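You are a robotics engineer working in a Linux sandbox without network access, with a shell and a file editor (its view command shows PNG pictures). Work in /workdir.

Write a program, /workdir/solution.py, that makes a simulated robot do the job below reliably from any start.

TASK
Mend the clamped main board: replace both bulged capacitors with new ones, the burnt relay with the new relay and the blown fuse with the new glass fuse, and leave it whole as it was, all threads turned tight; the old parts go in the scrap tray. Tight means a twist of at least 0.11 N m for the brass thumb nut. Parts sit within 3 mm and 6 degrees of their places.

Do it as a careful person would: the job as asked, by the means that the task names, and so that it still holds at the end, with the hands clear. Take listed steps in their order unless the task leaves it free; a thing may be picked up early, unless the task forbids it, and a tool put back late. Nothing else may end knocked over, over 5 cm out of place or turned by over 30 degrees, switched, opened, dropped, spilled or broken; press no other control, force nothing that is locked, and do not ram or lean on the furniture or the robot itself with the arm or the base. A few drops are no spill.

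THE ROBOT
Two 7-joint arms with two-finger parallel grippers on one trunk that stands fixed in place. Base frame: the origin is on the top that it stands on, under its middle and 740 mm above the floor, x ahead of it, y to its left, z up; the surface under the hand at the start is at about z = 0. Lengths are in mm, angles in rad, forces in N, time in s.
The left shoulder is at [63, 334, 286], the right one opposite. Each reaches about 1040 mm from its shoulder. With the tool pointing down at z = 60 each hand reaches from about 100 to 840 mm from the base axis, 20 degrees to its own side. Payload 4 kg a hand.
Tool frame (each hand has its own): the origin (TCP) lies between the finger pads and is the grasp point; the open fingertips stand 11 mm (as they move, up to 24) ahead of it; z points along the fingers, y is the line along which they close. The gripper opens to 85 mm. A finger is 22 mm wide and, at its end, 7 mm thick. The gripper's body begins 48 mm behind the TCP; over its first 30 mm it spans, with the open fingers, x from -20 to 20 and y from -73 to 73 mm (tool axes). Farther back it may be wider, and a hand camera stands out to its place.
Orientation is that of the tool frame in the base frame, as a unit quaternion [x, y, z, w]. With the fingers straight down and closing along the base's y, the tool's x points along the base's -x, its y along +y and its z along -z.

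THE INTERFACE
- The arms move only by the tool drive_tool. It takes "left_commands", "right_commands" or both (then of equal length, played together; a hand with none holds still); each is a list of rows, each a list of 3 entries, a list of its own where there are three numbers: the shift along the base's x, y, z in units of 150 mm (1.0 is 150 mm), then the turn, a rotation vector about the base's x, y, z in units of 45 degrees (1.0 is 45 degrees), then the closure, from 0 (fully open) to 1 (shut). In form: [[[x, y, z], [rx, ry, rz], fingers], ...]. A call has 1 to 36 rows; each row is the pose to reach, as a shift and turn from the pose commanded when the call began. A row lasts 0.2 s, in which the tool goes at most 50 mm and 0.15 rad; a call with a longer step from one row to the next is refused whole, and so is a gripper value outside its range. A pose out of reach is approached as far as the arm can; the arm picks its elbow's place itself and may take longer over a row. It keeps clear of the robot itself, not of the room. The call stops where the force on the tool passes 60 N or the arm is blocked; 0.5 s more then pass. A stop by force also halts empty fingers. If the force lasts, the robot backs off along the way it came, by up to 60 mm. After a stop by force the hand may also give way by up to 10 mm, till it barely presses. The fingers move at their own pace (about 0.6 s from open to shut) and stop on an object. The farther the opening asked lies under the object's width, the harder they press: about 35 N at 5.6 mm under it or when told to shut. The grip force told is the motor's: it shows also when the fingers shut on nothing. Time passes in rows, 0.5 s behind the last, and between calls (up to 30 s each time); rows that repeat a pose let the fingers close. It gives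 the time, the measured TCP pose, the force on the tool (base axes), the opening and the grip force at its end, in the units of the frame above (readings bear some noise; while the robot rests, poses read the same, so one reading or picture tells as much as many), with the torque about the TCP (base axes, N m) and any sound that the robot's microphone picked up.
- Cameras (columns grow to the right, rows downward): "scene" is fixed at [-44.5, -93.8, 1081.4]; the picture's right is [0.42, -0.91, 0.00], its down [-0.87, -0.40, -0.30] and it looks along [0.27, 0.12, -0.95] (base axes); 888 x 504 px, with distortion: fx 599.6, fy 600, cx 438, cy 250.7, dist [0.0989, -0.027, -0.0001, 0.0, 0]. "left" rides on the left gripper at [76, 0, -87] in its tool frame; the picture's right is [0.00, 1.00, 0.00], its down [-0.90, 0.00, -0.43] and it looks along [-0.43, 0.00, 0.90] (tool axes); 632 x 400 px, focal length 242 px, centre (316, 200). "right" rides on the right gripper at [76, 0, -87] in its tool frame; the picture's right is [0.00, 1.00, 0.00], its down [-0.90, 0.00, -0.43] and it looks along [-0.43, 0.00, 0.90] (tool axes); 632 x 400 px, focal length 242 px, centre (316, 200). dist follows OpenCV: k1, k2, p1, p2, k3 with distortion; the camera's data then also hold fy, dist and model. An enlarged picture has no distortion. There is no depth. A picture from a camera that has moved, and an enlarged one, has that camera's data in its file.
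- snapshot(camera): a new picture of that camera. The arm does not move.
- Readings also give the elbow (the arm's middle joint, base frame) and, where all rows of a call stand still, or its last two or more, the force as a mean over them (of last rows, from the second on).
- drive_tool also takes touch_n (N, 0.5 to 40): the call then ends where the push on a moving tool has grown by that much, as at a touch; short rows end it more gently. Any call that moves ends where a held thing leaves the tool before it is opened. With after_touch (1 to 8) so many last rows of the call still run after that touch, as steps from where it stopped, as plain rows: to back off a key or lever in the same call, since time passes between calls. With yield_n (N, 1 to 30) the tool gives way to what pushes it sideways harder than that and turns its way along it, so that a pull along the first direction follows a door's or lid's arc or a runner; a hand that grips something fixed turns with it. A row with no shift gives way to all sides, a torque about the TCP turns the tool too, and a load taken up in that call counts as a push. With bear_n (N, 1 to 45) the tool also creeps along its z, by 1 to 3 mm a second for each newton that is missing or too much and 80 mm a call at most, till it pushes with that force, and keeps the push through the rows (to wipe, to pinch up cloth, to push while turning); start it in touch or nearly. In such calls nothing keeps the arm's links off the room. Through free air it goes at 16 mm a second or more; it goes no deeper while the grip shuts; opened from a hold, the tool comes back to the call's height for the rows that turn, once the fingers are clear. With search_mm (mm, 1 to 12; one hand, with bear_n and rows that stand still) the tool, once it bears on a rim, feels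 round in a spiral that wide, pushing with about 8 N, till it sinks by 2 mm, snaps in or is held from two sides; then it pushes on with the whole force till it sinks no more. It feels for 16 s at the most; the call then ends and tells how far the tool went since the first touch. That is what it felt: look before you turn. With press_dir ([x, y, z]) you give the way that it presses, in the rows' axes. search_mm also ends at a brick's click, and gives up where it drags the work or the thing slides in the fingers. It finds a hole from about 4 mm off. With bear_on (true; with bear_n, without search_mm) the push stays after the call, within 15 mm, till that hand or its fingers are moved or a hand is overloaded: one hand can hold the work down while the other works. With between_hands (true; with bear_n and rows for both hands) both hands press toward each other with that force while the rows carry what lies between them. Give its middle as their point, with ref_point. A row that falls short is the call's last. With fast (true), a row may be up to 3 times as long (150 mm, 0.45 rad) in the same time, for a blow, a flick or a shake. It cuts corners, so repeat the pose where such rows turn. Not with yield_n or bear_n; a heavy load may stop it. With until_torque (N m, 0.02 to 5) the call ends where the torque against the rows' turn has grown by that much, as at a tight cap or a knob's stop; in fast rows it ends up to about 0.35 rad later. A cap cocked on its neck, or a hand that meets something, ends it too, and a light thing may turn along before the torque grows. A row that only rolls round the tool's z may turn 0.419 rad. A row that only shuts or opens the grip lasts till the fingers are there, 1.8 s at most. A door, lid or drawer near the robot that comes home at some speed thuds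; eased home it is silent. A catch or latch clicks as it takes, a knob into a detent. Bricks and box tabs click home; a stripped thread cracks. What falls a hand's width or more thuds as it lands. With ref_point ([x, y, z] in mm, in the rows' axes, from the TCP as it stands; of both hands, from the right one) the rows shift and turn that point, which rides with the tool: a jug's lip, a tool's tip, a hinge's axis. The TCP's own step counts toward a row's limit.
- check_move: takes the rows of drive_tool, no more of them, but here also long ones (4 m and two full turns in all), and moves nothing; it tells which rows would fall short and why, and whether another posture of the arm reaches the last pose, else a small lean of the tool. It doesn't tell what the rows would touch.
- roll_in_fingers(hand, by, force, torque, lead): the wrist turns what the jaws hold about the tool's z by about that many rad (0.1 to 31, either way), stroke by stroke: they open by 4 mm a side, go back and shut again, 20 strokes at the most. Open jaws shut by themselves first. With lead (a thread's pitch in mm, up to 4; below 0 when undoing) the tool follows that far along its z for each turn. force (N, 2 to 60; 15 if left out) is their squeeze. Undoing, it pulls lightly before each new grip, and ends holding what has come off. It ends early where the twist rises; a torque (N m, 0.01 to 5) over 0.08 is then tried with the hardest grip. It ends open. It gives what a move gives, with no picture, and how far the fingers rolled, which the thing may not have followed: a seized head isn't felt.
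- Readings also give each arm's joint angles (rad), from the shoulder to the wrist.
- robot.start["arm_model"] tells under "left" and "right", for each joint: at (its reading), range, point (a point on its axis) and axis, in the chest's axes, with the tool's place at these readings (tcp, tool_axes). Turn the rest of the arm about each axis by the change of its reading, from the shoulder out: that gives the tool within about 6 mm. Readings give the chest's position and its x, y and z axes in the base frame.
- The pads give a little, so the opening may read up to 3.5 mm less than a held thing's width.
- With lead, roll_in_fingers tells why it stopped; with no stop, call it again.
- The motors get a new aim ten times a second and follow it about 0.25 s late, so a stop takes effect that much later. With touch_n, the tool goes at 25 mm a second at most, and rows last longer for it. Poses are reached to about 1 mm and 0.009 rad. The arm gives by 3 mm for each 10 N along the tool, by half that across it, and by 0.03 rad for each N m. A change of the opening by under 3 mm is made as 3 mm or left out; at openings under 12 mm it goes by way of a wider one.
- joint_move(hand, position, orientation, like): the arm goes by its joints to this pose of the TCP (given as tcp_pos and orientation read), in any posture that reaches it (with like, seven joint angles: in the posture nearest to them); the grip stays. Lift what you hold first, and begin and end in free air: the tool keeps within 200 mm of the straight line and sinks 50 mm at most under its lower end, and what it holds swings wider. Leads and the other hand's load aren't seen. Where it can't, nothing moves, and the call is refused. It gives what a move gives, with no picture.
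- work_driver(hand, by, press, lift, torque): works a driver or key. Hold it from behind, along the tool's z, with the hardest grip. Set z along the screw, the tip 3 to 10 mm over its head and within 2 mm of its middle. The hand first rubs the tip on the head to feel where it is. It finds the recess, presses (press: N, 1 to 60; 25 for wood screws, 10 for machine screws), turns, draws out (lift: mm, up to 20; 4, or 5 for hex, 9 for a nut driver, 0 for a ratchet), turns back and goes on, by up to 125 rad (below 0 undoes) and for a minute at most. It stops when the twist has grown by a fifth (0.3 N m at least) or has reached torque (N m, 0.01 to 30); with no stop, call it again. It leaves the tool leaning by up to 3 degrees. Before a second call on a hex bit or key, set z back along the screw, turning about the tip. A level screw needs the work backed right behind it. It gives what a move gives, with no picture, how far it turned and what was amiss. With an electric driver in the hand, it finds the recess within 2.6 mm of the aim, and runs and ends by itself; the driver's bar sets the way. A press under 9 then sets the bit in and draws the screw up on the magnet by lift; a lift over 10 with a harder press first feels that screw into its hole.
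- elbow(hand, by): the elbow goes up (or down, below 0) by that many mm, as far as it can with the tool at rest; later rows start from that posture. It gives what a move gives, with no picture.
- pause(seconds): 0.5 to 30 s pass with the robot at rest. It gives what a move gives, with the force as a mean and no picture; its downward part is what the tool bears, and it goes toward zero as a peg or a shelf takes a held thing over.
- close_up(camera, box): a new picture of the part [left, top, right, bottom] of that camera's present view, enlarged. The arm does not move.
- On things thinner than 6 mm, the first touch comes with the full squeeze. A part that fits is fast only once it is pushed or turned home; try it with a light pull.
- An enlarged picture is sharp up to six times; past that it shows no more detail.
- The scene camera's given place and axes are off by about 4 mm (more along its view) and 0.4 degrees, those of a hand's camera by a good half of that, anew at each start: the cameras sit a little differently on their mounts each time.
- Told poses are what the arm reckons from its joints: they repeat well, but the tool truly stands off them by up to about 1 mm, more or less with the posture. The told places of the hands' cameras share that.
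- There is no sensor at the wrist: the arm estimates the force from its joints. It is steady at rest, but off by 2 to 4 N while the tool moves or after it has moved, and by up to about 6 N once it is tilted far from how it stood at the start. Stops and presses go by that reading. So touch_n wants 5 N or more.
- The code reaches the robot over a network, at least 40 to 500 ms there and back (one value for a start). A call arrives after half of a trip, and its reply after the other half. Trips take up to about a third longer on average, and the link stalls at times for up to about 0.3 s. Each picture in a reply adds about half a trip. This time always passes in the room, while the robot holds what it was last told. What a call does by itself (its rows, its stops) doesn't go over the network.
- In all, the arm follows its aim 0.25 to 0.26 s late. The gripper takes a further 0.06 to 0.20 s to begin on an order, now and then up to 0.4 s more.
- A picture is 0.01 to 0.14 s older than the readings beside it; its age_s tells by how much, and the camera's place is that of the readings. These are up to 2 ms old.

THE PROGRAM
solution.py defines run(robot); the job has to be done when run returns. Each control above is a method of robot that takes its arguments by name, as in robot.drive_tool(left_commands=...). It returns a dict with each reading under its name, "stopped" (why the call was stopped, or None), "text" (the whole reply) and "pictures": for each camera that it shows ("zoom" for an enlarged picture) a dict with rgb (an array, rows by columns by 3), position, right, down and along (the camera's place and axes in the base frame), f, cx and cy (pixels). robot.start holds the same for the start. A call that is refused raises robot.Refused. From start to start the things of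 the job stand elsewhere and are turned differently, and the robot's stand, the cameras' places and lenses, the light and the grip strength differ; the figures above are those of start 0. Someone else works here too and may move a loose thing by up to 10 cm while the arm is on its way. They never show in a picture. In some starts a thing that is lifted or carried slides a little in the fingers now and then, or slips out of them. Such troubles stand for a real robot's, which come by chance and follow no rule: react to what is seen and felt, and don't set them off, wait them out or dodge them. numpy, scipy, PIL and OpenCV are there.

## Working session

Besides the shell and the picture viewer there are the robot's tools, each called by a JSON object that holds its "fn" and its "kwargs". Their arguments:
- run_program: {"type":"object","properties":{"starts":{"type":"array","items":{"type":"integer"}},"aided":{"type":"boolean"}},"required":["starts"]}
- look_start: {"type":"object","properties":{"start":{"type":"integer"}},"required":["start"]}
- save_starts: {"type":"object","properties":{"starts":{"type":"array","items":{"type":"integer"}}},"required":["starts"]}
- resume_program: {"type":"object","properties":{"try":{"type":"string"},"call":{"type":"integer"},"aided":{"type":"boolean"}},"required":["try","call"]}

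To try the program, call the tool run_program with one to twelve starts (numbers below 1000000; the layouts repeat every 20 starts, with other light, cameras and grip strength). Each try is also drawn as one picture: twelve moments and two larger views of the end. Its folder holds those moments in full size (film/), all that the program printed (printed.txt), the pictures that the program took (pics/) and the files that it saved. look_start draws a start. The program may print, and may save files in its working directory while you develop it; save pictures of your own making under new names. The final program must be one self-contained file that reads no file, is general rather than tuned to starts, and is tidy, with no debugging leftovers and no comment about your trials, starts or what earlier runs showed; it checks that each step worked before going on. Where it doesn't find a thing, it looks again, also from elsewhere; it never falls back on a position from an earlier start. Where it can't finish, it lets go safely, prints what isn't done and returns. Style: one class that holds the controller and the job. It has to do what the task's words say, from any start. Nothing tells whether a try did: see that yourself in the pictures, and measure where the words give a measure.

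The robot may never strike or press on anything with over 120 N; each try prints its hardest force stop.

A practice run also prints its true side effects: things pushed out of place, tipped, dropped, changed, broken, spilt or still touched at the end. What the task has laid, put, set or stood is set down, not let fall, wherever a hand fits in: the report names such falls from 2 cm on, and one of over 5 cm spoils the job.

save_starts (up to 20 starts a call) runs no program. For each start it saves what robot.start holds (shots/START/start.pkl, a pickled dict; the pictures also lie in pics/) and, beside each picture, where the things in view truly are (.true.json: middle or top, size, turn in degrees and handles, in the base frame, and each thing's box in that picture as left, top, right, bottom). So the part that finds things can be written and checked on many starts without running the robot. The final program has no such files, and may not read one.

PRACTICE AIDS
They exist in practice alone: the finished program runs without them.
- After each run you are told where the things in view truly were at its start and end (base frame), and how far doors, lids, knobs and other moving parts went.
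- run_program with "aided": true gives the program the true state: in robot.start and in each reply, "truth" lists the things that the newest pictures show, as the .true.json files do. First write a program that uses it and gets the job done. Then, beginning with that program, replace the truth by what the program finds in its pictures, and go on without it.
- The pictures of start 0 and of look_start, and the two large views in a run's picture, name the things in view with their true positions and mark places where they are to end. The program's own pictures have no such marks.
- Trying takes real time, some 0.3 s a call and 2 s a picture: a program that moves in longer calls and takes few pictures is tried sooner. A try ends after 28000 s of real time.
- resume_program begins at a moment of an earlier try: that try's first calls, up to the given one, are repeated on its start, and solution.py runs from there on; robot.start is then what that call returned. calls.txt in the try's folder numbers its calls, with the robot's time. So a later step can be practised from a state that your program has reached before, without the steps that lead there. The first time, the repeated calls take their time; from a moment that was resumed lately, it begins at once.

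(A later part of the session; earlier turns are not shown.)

```bash
cd /workdir && cat src/p1_motion.py
```

```text
    # ---------------------------------------------------------------- readings

    def call(self, control, **arguments):
        reply = getattr(self.robot, control)(**arguments)
        self.now.update(reply)
        return reply

    def tool(self, hand):
        return pose(self.now[hand + "_tcp_pos"], Rotation.from_quat(self.now[hand + "_orientation"]).as_matrix())

    def joints(self, hand):
        return np.array(self.now[hand + "_joint angles"], float)

    def opening(self, hand):
        return float(self.now[hand + "_opening"])

    def force(self, hand):
        return np.array(self.now[hand + "_wrist_force"], float)

    def height(self, hand):
        return float(self.now[hand + "_tcp_pos"][2])

    def heard(self, *sounds):
        lines = [line for line in self.now["text"].splitlines() if "heard" in line]
        return any(sound in line for line in lines for sound in sounds)

    # ---------------------------------------------------------------- kinematics

    def read_arm(self, hand):
        model, chest = self.robot.start["arm_model"][hand], np.array(self.robot.start["chest position"])
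        axes = unit(np.array(model["axis"], float))
        cross = np.cross(axes[:, None], -np.eye(3))
        tool_axes = Rotation.from_matrix(np.array(model["tool_axes"]).T).as_matrix()
        return {"at": np.array(model["at"]), "range": np.array(model["range"]), "axes": axes, "cross": cross,
                "points": np.array(model["point"]) + chest, "tool": pose(np.array(model["tcp"]) + chest, tool_axes)}

    def forward(self, hand, joints):
        """Tool poses, joint points and joint axes for a stack of postures."""
        arm = self.arms[hand]
        angles = (joints - arm["at"])[:, :, None, None]
        steps = np.eye(3) + np.sin(angles) * arm["cross"] + (1 - np.cos(angles)) * (arm["cross"] @ arm["cross"])
        frames = np.tile(np.eye(4), (len(joints), 1, 1))
        points, axes = np.empty((2, len(joints), 7, 3))
        for i, (point, axis) in enumerate(zip(arm["points"], arm["axes"])):
            points[:, i] = frames[:, :3, :3] @ point + frames[:, :3, 3]
            axes[:, i] = frames[:, :3, :3] @ axis
            frames[:, :3, :3] = frames[:, :3, :3] @ steps[:, i]
            frames[:, :3, 3] = points[:, i] - frames[:, :3, :3] @ point
        return frames @ arm["tool"], points, axes

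    def converge(self, hand, joints, goals, rounds, inset=0.0):
        """Least-norm steps toward the goals, as the arm takes them; also how well each posture serves."""
        low, high = self.arms[hand]["range"].T
        for _ in range(rounds):
            tools, points, axes = self.forward(hand, joints)
            way, rotation = difference(tools, goals)
            error = np.hstack([way / 300, rotation])
            jacobian = np.concatenate([np.cross(axes, tools[:, None, :3, 3] - points) / 300, axes], axis=2)
            square = jacobian.transpose(0, 2, 1) @ jacobian
            damping = 1e-5 + 0.02 * (error ** 2).sum(axis=1)[:, None, None]
            step = (jacobian @ np.linalg.solve(square + damping * np.eye(6), error[..., None]))[..., 0]
            step *= np.minimum(1, 0.5 / np.maximum(np.abs(step).max(axis=1), 1e-9))[:, None]
            joints = np.clip(joints + step, low + inset, high - inset)
        ease = np.minimum(np.sqrt(np.abs(np.linalg.eigvalsh(square)[:, 0])),
                          2 * np.minimum(joints - low, high - joints).min(axis=1))
        return joints, np.where(norm(error) < 0.004, ease, 0.0)

    @staticmethod
    def fill_in(tracks):
        """Tracks of poses with the straight ways between them filled in."""
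        filled = [tracks[:, 0]]
        for start, goal in zip(tracks.swapaxes(0, 1), tracks.swapaxes(0, 1)[1:]):
            way, rotation = difference(start, goal)
            count = int(np.ceil(max(norm(way).max() / 14, norm(rotation).max() / 0.2, 1)))
            for share in np.arange(1, count + 1) / count:
                step = start.copy()
                step[:, :3, :3] = Rotation.from_rotvec(rotation * share).as_matrix() @ start[:, :3, :3]
                step[:, :3, 3] += way * share
                filled.append(step)
        return np.stack(filled, axis=1)

    def follow(self, hand, joints, tracks):
        """The postures that the arm passes along filled-in tracks, and the least ease on the way."""
        passed, least = [], np.ones(len(joints))
        for goals in tracks.swapaxes(0, 1):
            joints, ease = self.converge(hand, joints, goals, 3)
            passed.append(joints)
            least = np.minimum(least, ease)
        return np.stack(passed, axis=1), least

    # ---------------------------------------------------------------- clearance

    @staticmethod
    def hand_shape(width):
        """Balls (x, y, z, radius) that cover the gripper, camera and wrist, in the tool's frame."""
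        half, tip, shut = width / 2, fingertip(width), 1 - width / 85
        finger = [(x, half + y, tip, 0) for x in (-11, 0, 11) for y in (0, 6.6)]
        finger += [(x, half + 3.3, tip - back, 3.4) for x in (-8, 8) for back in (4, 12, 21, 30)]
        finger += [(x, half + 10, tip - back, 3.7) for x in (-4, 4) for back in (10, 17, 24, 31)]
        finger += [(x, half + y, tip - back, 6.5) for x in (-8, 8) for y, back in ((9, 41), (17, 46), (25.5, 50))]
        finger += [(x, half + 7, tip - 58, 8) for x in (-13, 13)]
        knuckle, elbow = np.array([half + 25.5, tip - 50]), np.array([65 - 8 * shut, 22 * shut - 86])
        finger += [(x, *(knuckle + (elbow - knuckle) * share), 9) for x in (-7, 7) for share in (0.33, 0.67, 1)]
        finger += [(0, 21, -75, 26), (62, 24, -153, 31)]
        middle = [(83, 0, -98, 26), (55, 0, -115, 15), (-42, 0, -104, 31), (0, 0, -112, 44), (0, 0, -150, 47),
                  (0, 0, -190, 47), (0, 0, -230, 47), (0, 0, -270, 56), (0, 0, -309, 68)]
        return np.vstack([finger, np.array(finger) * [1, -1, 1, 1], middle])

    @staticmethod
    def part_shape(name):
        """Balls that cover a part, in its own frame."""
        half_x, half_y, _, height = BODIES[kind_of(name)]
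        radius = min(half_x, half_y, height / 2, 13)
        low = radius - PIN_LENGTH * (kind_of(name) in PINS)
        spans = ((radius - half_x, half_x - radius), (radius - half_y, half_y - radius), (low, height - radius))
        counts = [int(np.ceil((b - a) / (1.6 * radius))) + 1 for a, b in spans]
        centres = list(product(*(np.linspace(*span, count) for span, count in zip(spans, counts))))
        return np.c_[centres, np.full(len(centres), 1.25 * radius)]

    def load_shape(self, hand):
        """Balls that cover what the hand holds, in the tool's frame."""
        if not self.held[hand]:
            return np.zeros((0, 4))
        name, grip = self.held[hand]
        return self.placed(self.part_shape(name), grip)

    @staticmethod
    def placed(shape, frames):
        centres = carry(frames, shape[:, :3])
        return np.concatenate([centres, np.broadcast_to(shape[:, 3:], centres.shape[:-1] + (1,))], axis=-1)

    @staticmethod
    def arm_shape(points):
        """Balls over the column (4), the upper arm (7) and the forearm (4) for stacks of joint points."""
        shoulder, elbow, wrist = points[:, 1], points[:, 3], points[:, 5]
        centres = [points[:, 0] * [1, 1, 0] + [0, 0, z] for z in (25, 85, 145, 205)]
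        centres += [shoulder + (elbow - shoulder) * share for share in (0, 0.17, 0.33, 0.5, 0.67, 0.83, 1)]
        centres += [elbow + (wrist - elbow) * share for share in (0.2, 0.4, 0.6, 0.8)]
        radii = np.array([58, 58, 58, 64, 80, 76, 68, 64, 68, 78, 86, 78, 66, 60, 66], float)
        return np.concatenate([np.stack(centres, axis=1), np.tile(radii[:, None], (len(points), 1, 1))], axis=2)

    def body(self, hand, joints=None, width=None):
        """Balls over a whole arm, as it stands or in the given posture."""
        tools, points, _ = self.forward(hand, np.array([self.joints(hand) if joints is None else joints]))
        shape = self.hand_shape(self.opening(hand) if width is None else width)
        if joints is None:
            shape = np.vstack([shape, self.load_shape(hand)])
        return np.vstack([self.arm_shape(points)[0], self.placed(shape, tools[0])])

    def obstacles(self, skip=()):
        found = [each for name, solids in self.solids.items() if name not in skip for each in solids]
        for name, frame in self.things.items():
            if name not in skip and name not in self.astray:
                half_x, half_y, radius, height = BODIES[kind_of(name)]
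                if name == "tray":
                    found += [solid(frame, side * half_x - 2.5, side * half_x + 2.5, -half_y, half_y, 0, height)
                              for side in (0.98, -0.98)]
                    found += [solid(frame, -half_x, half_x, side * half_y - 2.5, side * half_y + 2.5, 0, height)
                              for side in (0.98, -0.98)]
                    height = 4
                found.append(solid(frame, -half_x, half_x, -half_y, half_y, 0, height, radius))
        return found

    def gaps(self, balls, skip=(), others=None):
        """The distance from each ball to the nearest obstacle or other ball."""
        centres, radii = balls[..., :3].reshape(-1, 3), balls[..., 3].reshape(-1)
        gaps = np.full(len(radii), FAR)
        low, high = (centres - radii[:, None] - FAR).T.copy(), (centres + radii[:, None] + FAR).T.copy()

        def near(middle, reach):
            close = (low[2] < middle[2] + reach[2]) & (high[2] > middle[2] - reach[2])
            for axis in (0, 1):
                close &= (low[axis] < middle[axis] + reach[axis]) & (high[axis] > middle[axis] - reach[axis])
            return np.flatnonzero(close)

        for frame, half, radius in self.obstacles(skip):
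            which = near(frame[:3, 3], np.abs(frame[:3, :3]) @ half + radius)
            if len(which):
                x, y, z = (np.abs((centres[which] - frame[:3, 3]) @ frame[:3, :3]) - half).T
                flat = np.hypot(np.maximum(x, 0), np.maximum(y, 0)) + np.minimum(np.maximum(x, y), 0) - radius
                gap = np.hypot(np.maximum(flat, 0), np.maximum(z, 0)) + np.minimum(np.maximum(flat, z), 0)
                gaps[which] = np.minimum(gaps[which], gap - radii[which])
        for group in [] if others is None else np.array_split(others, 1 + len(others) // 14):
            first, last = (group[:, :3] - group[:, 3:]).min(axis=0), (group[:, :3] + group[:, 3:]).max(axis=0)
            which = near((first + last) / 2, (last - first) / 2)
            if len(which):
                gap = (norm(centres[which, None] - group[:, :3]) - group[:, 3]).min(axis=1)
                gaps[which] = np.minimum(gaps[which], gap - radii[which])
        return gaps.reshape(balls.shape[:-1])

    def arm_gaps(self, hand, joints, shape, others):
        """The gap of the arm's links to everything, the hand included, for a stack of postures."""
        tools, points, _ = self.forward(hand, joints)
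        links = self.arm_shape(points)
        outer = self.placed(shape[shape[:, 3] > 8.5], tools)
        inner = norm(outer[:, :, None, :3] - links[:, None, :8, :3]) - outer[:, :, None, 3] - links[:, None, :8, 3]
        return np.minimum(self.gaps(links[:, 5:], others=others).min(axis=1), inner.min(axis=(1, 2))), tools

    # ---------------------------------------------------------------- planning

    def rank(self, hand, options, width, skip, others, slack):
        """Of options (cost, poses): those in reach that leave the hand room, best first; all costs; all tracks."""
        if not options:
            return np.zeros(0, int), None, None
        shape = self.hand_shape(self.opening(hand) if width is None else width)
        tracks = self.fill_in(np.array([poses for _, poses in options]))
        room = self.gaps(self.placed(shape, tracks), skip, others)
        costs = np.array([cost for cost, _ in options], float)
        costs += 0.15 * np.maximum(0, 10 - room[:, :, shape[:, 3] > 6].min(axis=(1, 2)))
        room = room.min(axis=(1, 2))
        costs += np.maximum(0, 2.2 - room)
        if self.held[hand]:
            load = self.placed(self.load_shape(hand), tracks[:, 0])
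            room = np.minimum(room, self.gaps(load, skip, others).min(axis=1))
        spans = norm(carry(tracks, [(0, 0, -309)])[:, :, 0] - self.arms[hand]["points"][1])
        usable = np.flatnonzero((room >= slack) & (spans.max(axis=1) < 730) & (spans.min(axis=1) > 250))
        return usable[np.argsort(costs[usable], kind="stable")], costs, tracks

    @staticmethod
    def strain(ease, gap):
        return 0.06 * np.maximum(0, 30 - gap) + 8 * np.maximum(0, 0.3 - ease)

    def postures(self, hand, options, width=None, skip=(), others=None, slack=0.5, batches=8):
        """For options (cost, poses), yields the index, first posture and whole cost of those that work, best first."""
        shape = self.hand_shape(self.opening(hand) if width is None else width)
        others = self.body(OTHER[hand]) if others is None else others
        usable, costs, tracks = self.rank(hand, options, width, skip, others, slack)
        low, high = self.arms[hand]["range"].T
        for first in range(0, min(len(usable), 10 * batches), 10):
            which = np.repeat(usable[first:first + 10], 24)
            seeds = self.random.uniform(low, high, (len(which), 7))
            seeds[:, 1] = np.abs(seeds[:, 1]) / 2
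            seeds[::3] = self.joints(hand) + self.random.normal(0, 0.5, (len(seeds[::3]), 7))
            seeds[::24] = self.joints(hand)
            joints, ease = self.converge(hand, seeds, tracks[which, 0], 40, inset=0.08)
            which, joints = which[ease > 0.08], joints[ease > 0.08]
            if not len(which):
                continue
            passed, ease = self.follow(hand, joints, tracks[which])
            gap = self.arm_gaps(hand, passed.reshape(-1, 7), shape, others)[0].reshape(len(which), -1).min(axis=1)
            travel = np.abs(joints - self.joints(hand)) * [1.5, 1.5, 1.2, 1.2, 0.8, 0.8, 0.4]
            wound = (passed[:, [0, -1]] ** 2 @ [0.05, 0.1, 0.15, 0, 0.15, 0, 0.12]).mean(axis=1)
            total = costs[which] + 0.3 * norm(travel) + wound + self.strain(ease, gap)
            for i in [i for i in np.argsort(total) if ease[i] > 0.08 and gap[i] > 0][:6]:
                yield which[i], passed[i, 0], total[i]

    def route(self, hand, goal):
        """Postures that lead from the present one to the goal without touching anything, or None."""
        start, others = self.joints(hand), self.body(OTHER[hand])
        shape = np.vstack([self.hand_shape(self.opening(hand)), self.load_shape(hand)])
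        ends = np.array([start, goal])

        def room(joints):
            gap, tools = self.arm_gaps(hand, joints, shape, others)
            return np.minimum(gap, self.gaps(self.placed(shape, tools), others=others).min(axis=1))

        spare = room(ends) - 1

        def free(a, b):
            stride = np.abs(b - a) @ [700, 700, 500, 500, 300, 300, 110]
            joints = np.linspace(a, b, int(stride / 24) + 3)
            wanted = np.minimum(14, (spare + 25 * norm(joints[:, None] - ends)).min(axis=1))
            return all((room(joints[part]) >= wanted[part]).all() for part in (slice(2, None, 5), slice(None)))

        if free(start, goal):
            return [goal]
        tools = self.forward(hand, ends)[0]
        for rise in (40, 90, 160, 260):
            higher = tools.copy()
            higher[:, 2, 3] = np.maximum(tools[:, 2, 3], tools[:, 2, 3].min() + rise)
            path = [start, *self.converge(hand, ends, higher, 15, inset=0.05)[0], goal]
            if all(free(a, b) for a, b in zip(path, path[1:])):
                return self.shortened(path, free)
        path = self.grow_trees(hand, start, goal, free)
        return path and self.shortened(path, free)

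    def grow_trees(self, hand, start, goal, free):
        """Grows random trees of postures from both ends till they meet."""
        low, high = self.arms[hand]["range"].T
        trees = ([[start]], [[goal]])

        def nearest(tree, joints):
            return tree[np.argmin([norm(branch[-1] - joints) for branch in tree])]

        for attempt in range(500):
            side = attempt % 2
            centre = start + (goal - start) * self.random.uniform()
            wish = np.clip(centre + self.random.normal(0, 0.3 + attempt / 400, 7), low + 0.2, high - 0.2)
            branch = nearest(trees[side], wish)
            tip = branch[-1] + (wish - branch[-1]) * min(1, self.random.uniform(0.2, 1) / norm(wish - branch[-1]))
            if free(branch[-1], tip):
                trees[side].append(branch + [tip])
                facing = nearest(trees[1 - side], tip)
                if free(tip, facing[-1]):
                    path = branch + [tip] + facing[::-1]
                    return path[::-1] if side else path
        return None

    @staticmethod
    def shortened(path, free):
        kept, at = [], 0
        while at < len(path) - 1:
            at = next(to for to in range(len(path) - 1, at, -1) if to == at + 1 or free(path[at], path[to]))
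            kept.append(path[at])
        return kept

    # ---------------------------------------------------------------- moving

    def swing(self, hand, goal, splits=2):
        """Goes straight in joint space, in pieces short enough for the tool to keep near a line."""
        start = self.joints(hand)
        tools = self.forward(hand, np.linspace(start, goal, 13))[0]
        places = tools[:, :3, 3]
        bulge = norm(places - np.linspace(places[0], places[-1], 13)).max()
        if bulge > 110 or places[:, 2].min() < min(places[0, 2], places[-1, 2]) - 30:
            return self.swing(hand, (start + goal) / 2, splits) and self.swing(hand, goal, splits)
        try:
            self.call("joint_move", hand=hand, position=places[-1].tolist(), like=goal.tolist(),
                      orientation=Rotation.from_matrix(tools[-1, :3, :3]).as_quat().tolist())
        except self.robot.Refused:
            if np.abs(goal - start).max() < 0.3:
                self.glide(hand, tools[-1])
                return True
            return splits > 0 and self.swing(hand, (start + goal) / 2, splits - 1) and self.swing(hand, goal, splits - 1)
        self.aim[hand] = self.tool(hand) if self.now["stopped"] else tools[-1]
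        self.check_hold(hand)
        if self.now["stopped"]:
            raise RuntimeError(f"the {hand} arm was held up: {self.now['stopped']}")
        return np.abs(self.joints(hand) - goal).max() < 0.25

    def travel(self, hand, goal):
        """Takes the arm to a posture along a free route; tells whether it got there."""
        for _ in range(2):
            if np.abs(goal - self.joints(hand)).max() < 0.004:
                return True
            path = self.route(hand, goal)
            if not path:
                break
            if all(self.swing(hand, joints) for joints in path):
                return True
        return False

    def convey(self, hand, options, width, skip, slack):
        """Carries a part to one of the options along straight lines, as low as is clear; returns its poses or None."""
        others, here = self.body(OTHER[hand]), self.aim[hand]
        shape = np.vstack([self.hand_shape(self.opening(hand)), self.load_shape(hand)])
        ranked = self.rank(hand, options, width, skip, others, slack)[0][:40]
        spare = self.gaps(self.placed(shape, here), others=others).min() - 1
        found = []
        for rise in (0, 15, 35, 60, 100, 150):
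            if not len(ranked) or len(found) > 3:
                break
            firsts = np.array([options[index][1][0] for index in ranked])
            ways = np.stack([np.broadcast_to(here, firsts.shape)] * 2 + [firsts] * 2, axis=1)
            ways[:, 1:3, 2, 3] += rise
            ways[:, 1, 2, 3] = np.maximum(ways[:, 1, 2, 3], ways[:, 2, 2, 3])
            if rise > 15:
                ways[:, 2, 2, 3] = np.maximum(ways[:, 2, 2, 3], ways[:, 1, 2, 3] - rise)
            tracks = self.fill_in(ways)
            room = self.gaps(self.placed(shape, tracks), others=others).min(axis=2)
            places = tracks[:, :, :3, 3]
            wanted = np.minimum(spare + 0.1 * norm(places - places[:, :1]),
                                room[:, -1:] - 1 + 0.1 * norm(places - places[:, -1:]))
            clear = np.flatnonzero((room >= np.minimum(wanted, 9)).all(axis=1))
            if not len(clear):
                continue
            ends = self.fill_in(np.array([options[index][1] for index in ranked[clear]]))
            passed, ease = self.follow(hand, np.tile(self.joints(hand), (len(clear), 1)),
                                       np.concatenate([tracks[clear], ends], axis=1))
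            gap = self.arm_gaps(hand, passed.reshape(-1, 7), shape, others)[0].reshape(len(clear), -1).min(axis=1)
            found += [(options[ranked[i]][0] + rise / 40 + self.strain(ease[k], gap[k]), ranked[i], ways[i])
                      for k, i in enumerate(clear) if ease[k] > 0.12 and gap[k] > 0]
        if not found:
            return None
        _, index, way = min(found, key=lambda each: each[0])
        for step in way[1:]:
            if self.apart(self.aim[hand], step) > 0.5:
                self.glide(hand, step)
        return options[index][1]

    def approach(self, hand, options, width=None, skip=(), slack=0.5):
        """Goes to the first pose of the best option whose poses can all be driven; returns that option's poses."""
        poses = self.convey(hand, options, width, skip, slack) if self.held[hand] else None
        if poses:
            return poses
        for tried, (index, joints, _) in enumerate(self.postures(hand, options, width, skip, slack=slack)):
            if self.travel(hand, joints):
                return options[index][1]
            if tried >= 5:
                break
        raise NoWay(f"the {hand} hand has no free way")

    def play(self, hand, way, rotation, count, dwell=0, pivot=np.zeros(3), sway=0.0, **options):
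        """Shifts the tool and turns it about a point (given from the TCP) evenly over so many rows, then dwells.

        Sway is a further shift for each row.
        """
        shares = np.minimum(np.arange(1, count + dwell + 1) / count, 1)[:, None]
        turns = Rotation.from_rotvec(rotation * shares)
        shifts = way * shares + pivot - turns.as_matrix() @ pivot + sway
        rows = [[(step / 150).tolist(), (rotation * share / (np.pi / 4)).tolist(), self.closure[hand]]
                for step, share in zip(shifts, shares)]
        self.call("drive_tool", **{hand + "_commands": rows}, **options)
        aim = self.aim[hand]
        self.aim[hand] = pose(aim[:3, 3] + shifts[-1], turns[-1].as_matrix() @ aim[:3, :3])
        if self.now["stopped"]:
            self.aim[hand] = self.tool(hand)
        self.check_hold(hand)

    def drive(self, hand, goal, pace=25.0, dwell=0, **options):
        """Goes straight to a pose, by at most pace mm a row."""
        way, rotation = difference(self.aim[hand], goal)
        count = int(np.clip(np.ceil(max(norm(way) / pace, norm(rotation) / 0.12)), 1, 36 - dwell))
        self.play(hand, way, rotation, count, dwell, **options)

    def glide(self, hand, goal, pace=25.0):
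        """Goes straight through free air and makes sure that the tool got there."""
        for _ in range(2):
            self.drive(hand, goal, pace)
            way, rotation = difference(self.tool(hand), goal)
            if self.now["stopped"]:
                break
            if norm(way) < 2.5 and norm(rotation) < 0.04:
                return
            self.aim[hand] = self.tool(hand)
        raise RuntimeError(f"the {hand} hand was held up: {self.now['stopped']}")

    def move_by(self, hand, x=0.0, y=0.0, z=0.0, pace=25.0, dwell=0, **options):
        self.drive(hand, shift(x, y, z) @ self.aim[hand], pace, dwell, **options)

    def set_fingers(self, hand, width):
        self.closure[hand] = float(np.clip(1 - width / 85, 0, 1))
        self.play(hand, np.zeros(3), np.zeros(3), 1)

    def check_hold(self, hand):
        if self.held[hand] and self.opening(hand) < self.grip_width[hand] - 3:
            name = self.let_go(hand)
            self.astray.add(name)
            raise RuntimeError(f"the {name} slipped out of the {hand} hand")

    def let_go(self, hand):
        """Notes that the hand no longer has its part."""
        (name, grip), self.held[hand] = self.held[hand], None
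        self.things[name] = self.tool(hand) @ grip
        return name

    @staticmethod
    def apart(first, second):
        way, rotation = difference(first, second)
        return norm(way) + 30 * norm(rotation)
```

```bash
cd /workdir && cat src/p2_vision.py; cat lg.py pr.py
```

```text
    # ---------------------------------------------------------------- pictures

    @staticmethod
    def told_camera(picture):
        axes = np.c_[picture["right"], picture["down"], picture["along"]]
        return pose(picture["position"], Rotation.from_matrix(axes).as_matrix())

    @staticmethod
    def tones_of(rgb):
        """log(red / green), log(blue / green) and log(green) of each pixel."""
        red, green, blue = np.log(blur(rgb.astype(np.float32), 0.8) + 6).transpose(2, 0, 1)
        return np.dstack([red - green, blue - green, green])

    def colour_cast(self, picture):
        tones = self.tones_of(picture["rgb"])
        grey = (norm(tones[..., :2]) < 0.25) & (tones[..., 2] > 4) & (tones[..., 2] < 5.4)
        return np.float32([*np.median(tones[grey, :2], axis=0), 0])

    def view_of(self, camera, picture):
        told = self.told_camera(picture)
        return {"camera": camera, "rgb": picture["rgb"], "tones": self.tones_of(picture["rgb"]) - self.cast[camera],
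                "told": told, "dist": picture.get("dist"),
                "pose": told @ self.mount_error.get(camera, np.eye(4)),
                "focal": np.array([picture["f"], picture.get("fy", picture["f"])], float),
                "centre": np.array([picture["cx"], picture["cy"]], float)}

    def look(self, camera):
        return self.view_of(camera, self.call("snapshot", camera=camera)["pictures"][camera])

    def enlarge(self, camera, points, margin=1.15):
        """An enlarged picture of some points from where the camera stands, or None if they are out of view."""
        whole = self.view_of(camera, self.robot.start["pictures"][camera])
        if camera in OTHER:
            whole["pose"] = self.tool(camera) @ self.mount[camera] @ self.mount_error[camera]
        size = np.array(whole["rgb"].shape[1::-1], float)
        pixels = self.project(whole, points)
        middle = (pixels.min(axis=0) + pixels.max(axis=0)) / 2
        if (middle < 0).any() or (middle > size).any():
            return None
        half = size / 2 * np.clip((np.ptp(pixels, axis=0) / size).max() * margin, 1 / 6, 1)
        middle = np.clip(middle, half, size - half)
        box = [int(round(value)) for value in (*(middle - half), *(middle + half))]
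        return self.view_of(camera, self.call("close_up", camera=camera, box=box)["pictures"]["zoom"])

    @staticmethod
    def project(view, points):
        local = (np.asarray(points, float) - view["pose"][:3, 3]) @ view["pose"][:3, :3]
        flat = local[..., :2] / np.maximum(local[..., 2:], 1e-3)
        if view["dist"] is not None:
            square = np.minimum((flat ** 2).sum(axis=-1, keepdims=True), 1.5)
            flat = flat * (1 + view["dist"][0] * square + view["dist"][1] * square ** 2)
        return view["centre"] + view["focal"] * flat

    @staticmethod
    def rays(view, pixels):
        """The directions in which a camera sees some pixels."""
        flat = bent = (np.asarray(pixels, float) - view["centre"]) / view["focal"]
        for _ in range(0 if view["dist"] is None else 4):
            square = (flat ** 2).sum(axis=-1, keepdims=True)
            flat = bent / (1 + view["dist"][0] * square + view["dist"][1] * square ** 2)
        return unit(np.concatenate([flat, np.ones_like(flat[..., :1])], axis=-1) @ view["pose"][:3, :3].T)

    @staticmethod
    def coloured(tones, colour):
        """How far, from 0 to 1, some tones show a colour."""
        hue, spread, faint, full, washed = COLOURS[colour]
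        along, across = np.moveaxis(tones[..., :2] @ turn("z", hue)[:2, :2].astype(np.float32), -1, 0)
        along = along - (1.8 + spread / 8) * np.maximum(np.abs(across) - 0.03 - along * spread / 57, 0)
        along /= 1 - washed * np.clip((tones[..., 2] - 5.3) / 0.2, 0, 1)
        return np.clip((along - faint) / (full - faint), 0, 1)

    # ---------------------------------------------------------------- the board and the cameras

    def board_guesses(self, views, step=5.0):
        """Frames at which the views show the board's pattern, the likeliest first."""
        spots = lattice(np.arange(-100, 950, step), np.arange(-800, 800, step))
        local = lattice(np.arange(-220, 221, step), np.arange(-220, 221, step))
        plans = [np.max([sample(self.coloured(view["tones"], colour), self.project(view, spots + [0, 0, height]))
                         for view in views], axis=0) for colour, height, _ in BOARD_PATTERN]
        found = []
        for heading in range(0, 360, 10):
            x, y, _ = np.moveaxis(carry(turn("z", -heading), local), -1, 0)
            scores = 0
            for plan, (_, _, patches) in zip(plans, BOARD_PATTERN):
                kernel = np.zeros(x.shape, np.float32)
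                for x0, x1, y0, y1, weight in patches:
                    kernel[(x > x0) & (x < x1) & (y > y0) & (y < y1)] = weight
                scores = scores + cv2.filter2D(plan, -1, kernel, borderType=cv2.BORDER_CONSTANT)
            for _ in range(3):
                best = np.unravel_index(scores.argmax(), scores.shape)
                found.append((scores[best], shift(*spots[best]) @ turn("z", heading)))
                scores[norm(spots - spots[best]) < 150] = -np.inf
        guesses = []
        for _, frame in sorted(found, key=lambda each: -each[0]):
            if all(norm(frame[:3, 3] - other[:3, 3]) > 60 for other in guesses):
                guesses.append(frame)
        return guesses

    def dark_spots(self, view, top, step=0.4):
        """Small dark spots in the plane of a frame, in that frame."""
        xs, ys = np.arange(-100, 100, step), np.arange(-140, 140, step)
        grey = sample(view["tones"][..., 2] + 10, self.project(view, carry(top, lattice(xs, ys))))
        depth = blur(cv2.morphologyEx(grey, cv2.MORPH_BLACKHAT, np.ones((13, 13))), 2)
        sharp = blur(grey, 5) - blur(grey, 2)
        rows, columns = np.nonzero((sharp == cv2.dilate(sharp, np.ones((9, 9)))) & (sharp > 0.06) & (depth > 0.2))
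        near = np.arange(-5, 6)
        spots = []
        for row, column in zip(rows, columns):
            weights = np.maximum(sharp[row - 5:row + 6, column - 5:column + 6] - 0.3 * sharp[row, column], 0)
            if weights.shape == (11, 11):
                offset = np.array([near @ weights.sum(axis=1), near @ weights.sum(axis=0)]) / weights.sum()
                spots.append((xs[row], ys[column]) + step * offset)
        return np.reshape(spots, (-1, 2))

    @staticmethod
    def grow_grid(spots, seed):
        """The spots that form a square grid with the seed, and their places in it."""
        around = spots[np.argsort(norm(spots - seed))[1:5]] - seed
        if np.abs(norm(around / DOT_PITCH) - 1).max() > 0.3 or norm(around.sum(axis=0)) > 1.5:
            return spots[:0], spots[:0]
        across = around[np.argmax(around[:, 0])]
        along = around[np.argmax(around @ (-across[1], across[0]))]
        places = (spots - seed) @ np.linalg.pinv([across, along])
        for reach in (1, 2, 4, 7, 12, 21):
            fits = (norm(places - places.round()) < 0.16) & (np.abs(places).max(axis=1) < reach + 0.5)
            mapping = cv2.findHomography(spots[fits], places[fits].round())[0] if fits.sum() > 6 else None
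            if mapping is None:
                return spots[:0], spots[:0]
            places = cv2.perspectiveTransform(spots[None], mapping)[0]
        fits = norm(places - places.round()) < 0.09
        return spots[fits], places[fits].round()

    def read_dots(self, view, cover):
        """The dots of a cover that lies about there: their points on it and their pixels; None if too few show."""
        height = BODIES["cover"][3]
        top = cover @ shift(z=height)
        spots = self.dark_spots(view, top) if view else ()
        if len(spots) < 30:
            return None
        spots, places = max((self.grow_grid(spots, seed) for seed in spots[np.argsort(norm(spots))[:150:3]]),
                            key=lambda grid: len(grid[0]))
        best = (29, None, None)
        for places in (places, places @ [[0, 1], [-1, 0]]):
            for corner in product(range(-21, 2), repeat=2):
                points = (places - corner - (2.5, 10)) * DOT_PITCH
                inside = (np.abs(points) < DOT_PITCH * (3, 10.5)).all(axis=1)
                if inside.sum() > best[0]:
                    points = points * np.sign((points * spots)[inside].sum())
                    score = inside.sum() - norm((points - spots)[inside]).mean() / 500
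                    best = max(best, (score, points[inside], spots[inside]), key=lambda each: each[0])
        _, points, spots = best
        if points is None:
            return None
        return np.c_[points, np.full(len(points), height)], self.project(view, carry(top, np.c_[spots, 0 * spots[:, 0]]))

    def calibrate(self, hand, sightings, cover):
        """Finds how the camera sits on its mount from (view, dots) of the cover, and returns the cover's frame."""
        spread = np.r_[[2.0] * 3, [0.004] * 3, 50, 50, 1, np.tile([0.35] * 3 + [0.0008] * 3, len(sightings))]

        def parts(values):
            values = values * spread
            return twist(values[:6]), cover @ twist([*values[6:8], 0, 0, 0, values[8]]), values[9:].reshape(-1, 6)

        def errors(values):
            mount_error, frame, wobbles = parts(values)
            misses = [(self.project({**view, "pose": view["told"] @ twist(wobble) @ mount_error}, carry(frame, points))
                       - pixels).ravel() for (view, (points, pixels)), wobble in zip(sightings, wobbles)]
            return np.concatenate([*misses, values])

        self.mount_error[hand], frame, _ = parts(least_squares(errors, np.zeros(len(spread))).x)
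        return frame

    def place_leaflet(self, views):
        """Finds the leaflet that leans behind the board by its bright outline, and makes it an obstacle."""
        half, length, lean = LEAFLET
        rim = [((0, y, z), (0, 0, inward)) for y in np.linspace(10 - half, half - 10, 24)
               for z, inward in ((0, 1), (length, -1))]
        rim += [((0, side * half, z), (0, -side, 0)) for z in np.linspace(10, length - 10, 18) for side in (1, -1)]
        points, inward = np.array(rim).swapaxes(0, 1)
        best = np.array([215.0, 0.0, 0.0])
        for band, steps, counts in ((9, (8, 10, 3), (11, 22, 8)), (5, (2, 2.5, 0.7), (6, 6, 6))):
            tries = best + np.array(list(product(*(np.arange(-count, count + 1) for count in counts)))) * steps
            feet = np.array([self.board @ shift(x, y) @ turn("z", heading) for x, y, heading in tries])
            scores = 0
            for view in views:
                bright = blur(view["tones"][..., 2], band / 7)
                inner, outer = (sample(bright, self.project(view, carry(feet @ turn("y", lean), points + step * inward)))
                                for step in (band, -band))
                scores += np.where(np.minimum(inner, outer) > 3.9, np.clip(inner - outer, -0.1, 0.25), 0).sum(axis=1)
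            best, foot = tries[scores.argmax()], feet[scores.argmax()]
        self.solids["leaflet"] = [solid(foot @ turn("y", lean), -5, 8, -half - 3, half + 3, 0, length + 3),
                                  solid(foot, 0, 193, -half - 3, half + 3, 0, 4),
                                  solid(foot, 60, 193, -half - 3, half + 3, 0, 110)]

    # ---------------------------------------------------------------- fitting shapes to pictures

    def edge_map(self, view, name, middle, softness, plain=False):
        """A view reduced to the directions of its edges and of the rise of a thing's colour, blurred by so many mm."""
        kind = kind_of(name)
        pixels = max(softness * view["focal"][0] / norm(middle - view["pose"][:3, 3]), 0.7)
        shrink, tinted = min(1, 1.5 / pixels), kind in COLOURS and name != "burnt relay"
        colour = self.coloured(view["tones"], kind) if tinted else 0 * view["tones"][..., 0]
        layers = np.dstack([view["tones"] * (1, 1, 0.6), colour]).astype(np.float32)
        layers = blur(cv2.resize(layers, None, fx=shrink, fy=shrink, interpolation=cv2.INTER_AREA), pixels * shrink)
        down, right = np.gradient(layers, axis=(0, 1))
        slopes, near = right + 1j * down, np.ones((7, 7))
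        lines = (slopes[..., :3] ** 2).sum(axis=2) / (cv2.dilate(norm(slopes[..., :3]) ** 2, near) + 4e-4)
        rise = slopes[..., 3] / (cv2.dilate(np.abs(slopes[..., 3]), near) + 0.05)
        chart = {**view, "focal": view["focal"] * shrink, "centre": (view["centre"] + 0.5) * shrink - 0.5,
                 "edges": np.dstack([lines, rise]).astype(np.complex64).view(np.float32), "tinted": tinted,
                 "kind": kind, "bits": WIREFRAMES[kind][not plain]}
        for corners in view.get("masks", ()):
            cv2.fillConvexPoly(chart["edges"], cv2.convexHull(self.project(chart, corners).round().astype(np.int32)), 0)
        return chart

    @staticmethod
    def bits_in_sight(chart, frames):
        """Pairs of a frame and a bit of edge that shows; how clearly it does, and which side has the colour."""
        points, _, lefts, rights, looks = np.split(chart["bits"], 5, axis=1)
        creased, tinted, marked = looks.T
        eyes = carry(inverse(frames), [chart["pose"][:3, 3]])[:, 0].astype(np.float32)
        left, right = (eyes @ normals.T - (points * normals).sum(axis=1) for normals in (lefts, rights))
        outline = (left > 0) != (right > 0)
        clarity = np.where(outline, 1, creased * np.clip(np.minimum(left, right) * (3 / norm(eyes))[:, None] - 0.6, 0, 1))
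        which, bit = np.nonzero(clarity)
        half_x, half_y, radius, _ = BODIES[chart["kind"]]
        under, sight = COLLAR[1] * (chart["kind"] == "nut") - points[bit, 2], eyes[which] - points[bit]
        x, y = np.abs(points[bit, :2] + sight[:, :2] * (under / np.maximum(sight[:, 2], 1e-3))[:, None]).T
        covered = np.hypot(np.maximum(x - half_x + radius, 0), np.maximum(y - half_y + radius, 0)) <= radius
        which, bit = (each[~covered | (under < 0.1)] for each in (which, bit))
        sides = np.where(outline[which, bit], tinted[bit] * np.sign(left[which, bit]), marked[bit])
        return which, bit, clarity[which, bit], sides * chart["tinted"]

    def support(self, chart, frames):
        """For each frame: the length of the thing's edges that an edge map bears out, and of those that should show."""
        if len(frames) > 400:
            return np.hstack([self.support(chart, part) for part in np.array_split(frames, 1 + len(frames) // 400)])
        which, bit, clarity, sides = self.bits_in_sight(chart, frames)
        seen = (inverse(chart["pose"]) @ frames).astype(np.float32)[which, :3]
        points, strides = (np.einsum("nij,nj->ni", seen[:, :, :3], chart["bits"][bit, at:at + 3]) for at in (0, 3))
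        points += seen[:, :, 3]
        flat = points[:, :2] / points[:, 2:]
        across = (strides[:, :2] - flat * strides[:, 2:]) @ (-1j, 1)
        lengths = np.abs(across) + 1e-6
        pixels = chart["centre"] + chart["focal"] * flat
        values = sample(chart["edges"], np.pad(pixels, ((0, 1000 - len(bit) % 1000), (0, 0))).reshape(-1, 1000, 2))
        lines, rise = values.reshape(-1, 4)[:len(bit)].view(np.complex64).T
        lines, rise = (lines * np.conj(across / lengths) ** 2).real, (rise * np.conj(across / lengths)).real
        lengths *= clarity * ((pixels > 0) & (pixels < chart["edges"].shape[1::-1])).all(axis=1)
        borne = lengths * np.where(sides, (lines + sides * rise) / 2, lines)
        return np.array([np.bincount(which, each, len(frames)) for each in (borne, lengths)])

    def merit(self, charts, frames):
        return sum((1, -0.2) @ self.support(chart, frames) for chart in charts)

    def misprint(self, view, frames):
        """For each frame of a capacitor: how badly the white print on its sleeve suits the view."""
        blue, red = self.coloured(view["tones"], "capacitor"), view["tones"][..., 0] + view["tones"][..., 2]
        points, normals = carry(frames, SLEEVE[:, :3]), SLEEVE[:, 3:6] @ frames[:, :3, :3].swapaxes(1, 2)
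        sight, pixels = view["pose"][:3, 3] - points, self.project(view, points)
        facing = np.clip((normals * unit(sight)).sum(axis=2) - 0.2, 0, 0.4)
        weights = facing[0] * sample(blue, pixels[:1])[0] + 1e-9
        white = np.clip(2 * (red - weights @ sample(red, pixels[:1])[0] / weights.sum()) - 0.9, 0, 1) * (1 - blue)
        seen = sample(blur(white.astype(np.float32), 0.8 * view["focal"][0] / norm(sight[0, 0])), pixels)
        return 2.5 * (facing * (seen - SLEEVE[:, 6]) ** 2).sum(axis=1)

    def climb(self, levels, placing, values, width):
        """Improves six values by sampling round them, on ever finer edge maps; returns their merit and them.

        Placing turns the values into a frame; each is likely to lie within 1 of zero, and within width of its best.
        """
        covariance = 0
        for level, charts in enumerate(levels):
            covariance += np.eye(6) * np.square(width * 0.45 ** level)
            for _ in range(4):
                steps = self.random.multivariate_normal(np.zeros(6), covariance, 32)
                tries = values + np.vstack([steps, -steps])
                best = tries[np.argsort(norm(tries) ** 2 - self.merit(charts, placing(tries)))[:8]] - values
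                values, covariance = values + best.mean(axis=0), 0.3 * covariance + 0.7 * best.T @ best / 8
        return self.merit(levels[-1], placing(values[None]))[0] - values @ values, values

    def best_few(self, merits, frames, count, gap):
        """The indices of the best frames that lie apart from each other."""
        kept = []
        for index in np.argsort(-merits)[:300]:
            if len(kept) < count and all(self.apart(frames[index], frames[other]) > gap for other in kept):
                kept.append(index)
        return kept

    def locate(self, views, name, starts, basis, spread, known=False):
        """A thing's pose near one of the starts, and the share of its edges that the views bear out.

        It may be shifted along and turned about the axes of the basis; spread tells how far (mm, degrees).
        If its pose is known, it takes clear signs to believe that the thing is another way round.
        """
        kind, middle = kind_of(name), middle_of(name, starts[0])
        grain = max(1, BODIES[kind][0] / 30)
        spread = np.array(spread) * [1, 1, 1, *[np.pi / 180] * 3]
        fine = np.minimum(1, grain * np.array([0.8] * 3 + [0.04] * 3) / spread)

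        def levels(views, *softnesses, plain=False):
            return [[self.edge_map(view, name, middle, grain * softness, plain) for view in views]
                    for softness in softnesses]

        def round_(start):
            return lambda values: basis @ twist(values * spread) @ inverse(basis) @ start

        rough = levels(views, *((1.2, 0.8, 0.5) if kind == "fuse" else (2.2, 1.2, 0.7)), plain=True)
        starts = np.repeat(starts, max(40, 600 // len(starts)), axis=0)
        tries = self.random.normal(0, 1.1, (len(starts), 6))
        frames = round_(starts)(tries)
        found = [(*self.climb(rough, round_(starts[index]), tries[index], 0.6), starts[index])
                 for index in self.best_few(self.merit(rough[0], frames) - norm(tries) ** 2, frames, 3, 6)]
        _, values, start = max(found, key=lambda each: each[0])
        frame = round_(start)(values)
        if len(views) > 1:
            own = [self.climb(levels([view], 1, 0.5, plain=True), lambda six: round_(frame)(six * fine), 0 * values, 1.5)
                   for view in views]
            views = [{**view, "pose": frame @ inverse(round_(frame)(six * fine)) @ view["pose"]}
                     for view, (_, six) in zip(views, own)]
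        sharp, centre = levels(views, 0.5, 0.3), shift(z=BODIES[kind][3] / 2)
        turns = centre @ np.array(LIKENESSES.get(kind, [np.eye(4)])) @ inverse(centre)
        doubts = known * np.minimum((norm(difference(np.eye(4), turns)[1]) / 0.25) ** 2, 9 if kind == "relay" else 25)
        if kind == "capacitor" and name not in self.worn:
            doubts += sum(self.misprint(view, frame @ turns) for view in views)
        found = [(self.climb(sharp, round_(start @ turns[index]), values, fine), index)
                 for index in self.best_few(self.merit(sharp[0], frame @ turns) - doubts, turns, 4, 12)]
        (_, values), index = max(found, key=lambda each: each[0][0] - doubts[each[1]])
        frame = round_(start @ turns[index])(values)
        borne, shown = sum(self.support(chart, frame[None])[:, 0] for chart in sharp[0])
        if kind == "fuse":
            frame, rims = self.along_fuse(views[0], frame)
            borne = min(borne, rims * shown)
        return frame, borne / max(shown, 20)

    def along_fuse(self, view, frame, step=0.1):
        """A fuse's pose slid along its axis till the rims of its caps meet edges; how clear the weakest rim is."""
        x, y, _ = carry(inverse(frame), view["pose"][:3, 3])
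        arcs, slides = np.arctan2(y, x) + np.linspace(-0.9, 0.9, 15), np.arange(-90, 91) * step
        ring = 3 * np.c_[np.cos(arcs), np.sin(arcs), 0 * arcs]
        rims = []
        for height in FUSE_RINGS:
            before, after = (sample(view["tones"] + np.float32(10), self.project(
                view, carry(frame, ring + np.outer(height + slides + side, UP)[:, None]))) for side in (-0.3, 0.3))
            change = (norm(after - before) * (np.minimum(before, after)[..., 2] > 10)).mean(axis=1)
            rims.append(change / (change + 0.12))
        best = np.argmax(blur(np.sum(rims, axis=0), 2)[:, 0] - np.abs(slides) / 30)
        return frame @ shift(z=slides[best]), np.min(rims, axis=0)[best]

    @staticmethod
    def resting_poses(kind):
        """The ways that a plain body can rest with its middle at the origin."""
        half_x, half_y, radius, height = BODIES[kind]
        poses = []
        for tilt, roll in product(RESTS[kind], (0, 90) if kind == "relay" else (0,)):
            upright = tilt != 90
            headings = [0] if upright and radius == half_x else range(0, 360 if kind == "nut" else 180, 15)
            if not (upright and roll):
                poses += [turn("z", heading) @ turn("x", tilt) @ turn("z", roll) @ shift(z=-height / 2)
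                          for heading in headings]
        return np.array(poses)

    def best_pose(self, views, name, middle):
        """Of all the ways that a thing may rest round a point, the one that suits the views best, and how well."""
        kind, basis = kind_of(name), shift(*middle)
        loose = basis @ self.resting_poses(kind)
        flat = np.array([shift(z=-lowest(name, frame, pins=False)) @ frame for frame in loose])
        if kind in ("tray", "foam"):
            return self.locate(views, name, flat, basis, (12, 12, 0.02, 0.02, 0.02, 8))
        found = [self.locate(views, name, loose, basis, (3, 3, 2.5, 8, 8, 8))]
        if lowest(name, found[0][0]) < 5:
            frame, share = self.locate(views, name, flat, basis, (3, 3, 0.3, 0.5, 0.5, 8))
            found.append((frame, share + 0.03))
        return max(found, key=lambda each: each[1])
"""lg.py run from to [all] : compact log"""
import sys,re,glob
f=glob.glob('runs/*'+sys.argv[1]+'*/log.txt')[-1] if not sys.argv[1].startswith('runs') else sys.argv[1]+'/log.txt'
a,b=int(sys.argv[2]),int(sys.argv[3]); pat=sys.argv[4] if len(sys.argv)>4 else None
for l in open(f):
    m=re.match(r'\[(\d+) t=(\d+) r=(\d+)\]',l)
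    if m and a<=int(m[1])<=b and (pat=='all' or (re.search(pat,l) if pat else (l[m.end():m.end()+3]!='   ' and ' pic ' not in l or 'STOP' in l or 'heard' in l))):
        l=re.sub(r'\s+',' ',l[m.end():]).replace('[ ','[').replace(' ]',']').replace('capacitor','cap')
        l=re.sub(r'STOP stopped in row (\d+) \(\w+ hand\): (.{0,42}).*?(heard.*)?$',r'STOP r\1 \2 \3',l)
        print(m[1],'t'+m[2],l.strip()[:230])
"""pr.py run... : table of presses"""
import sys,re,glob,numpy as np
np.set_printoptions(precision=1,suppress=True)
V=lambda s: np.array(s.split(),float)
for R in sys.argv[1:]:
    f=glob.glob('runs/*'+R+'*/log.txt')[-1]; rows=[]; cur=None; hold=holes=None
    for l in open(f):
        if a:=re.search(r'hold (.*) mid \[(.*?)\]',l): hold=(a[1],V(a[2]))
        if a:=re.search(r'holes \[(.*?)\]',l): holes=V(a[1])
        if a:=re.search(r'\[(\d+) .* d (\w) \d+ press_home/plug_in \[(.*?)\] F \[(.*?)\]',l):
            if cur is None: cur=[]; rows.append((a[1],a[2],hold,holes,cur))
            cur.append((V(a[3]),V(a[4]),'snap' in l))
        elif 'settle' not in l: cur=None
    print('==',R)
    for c,h,hold,holes,cur in rows:
        print(c,h,hold[0][-11:-6],hold[1][[0,2]],'at',(cur[1][0]-holes)[:2],'z',*[f"{p[2]:.1f}{'*'*s}" for p,F,s in cur[1:-1]],'F',cur[-2][1],'end',(cur[-1][0]-holes)[:2] if any(s for *_,s in cur) else '')
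```

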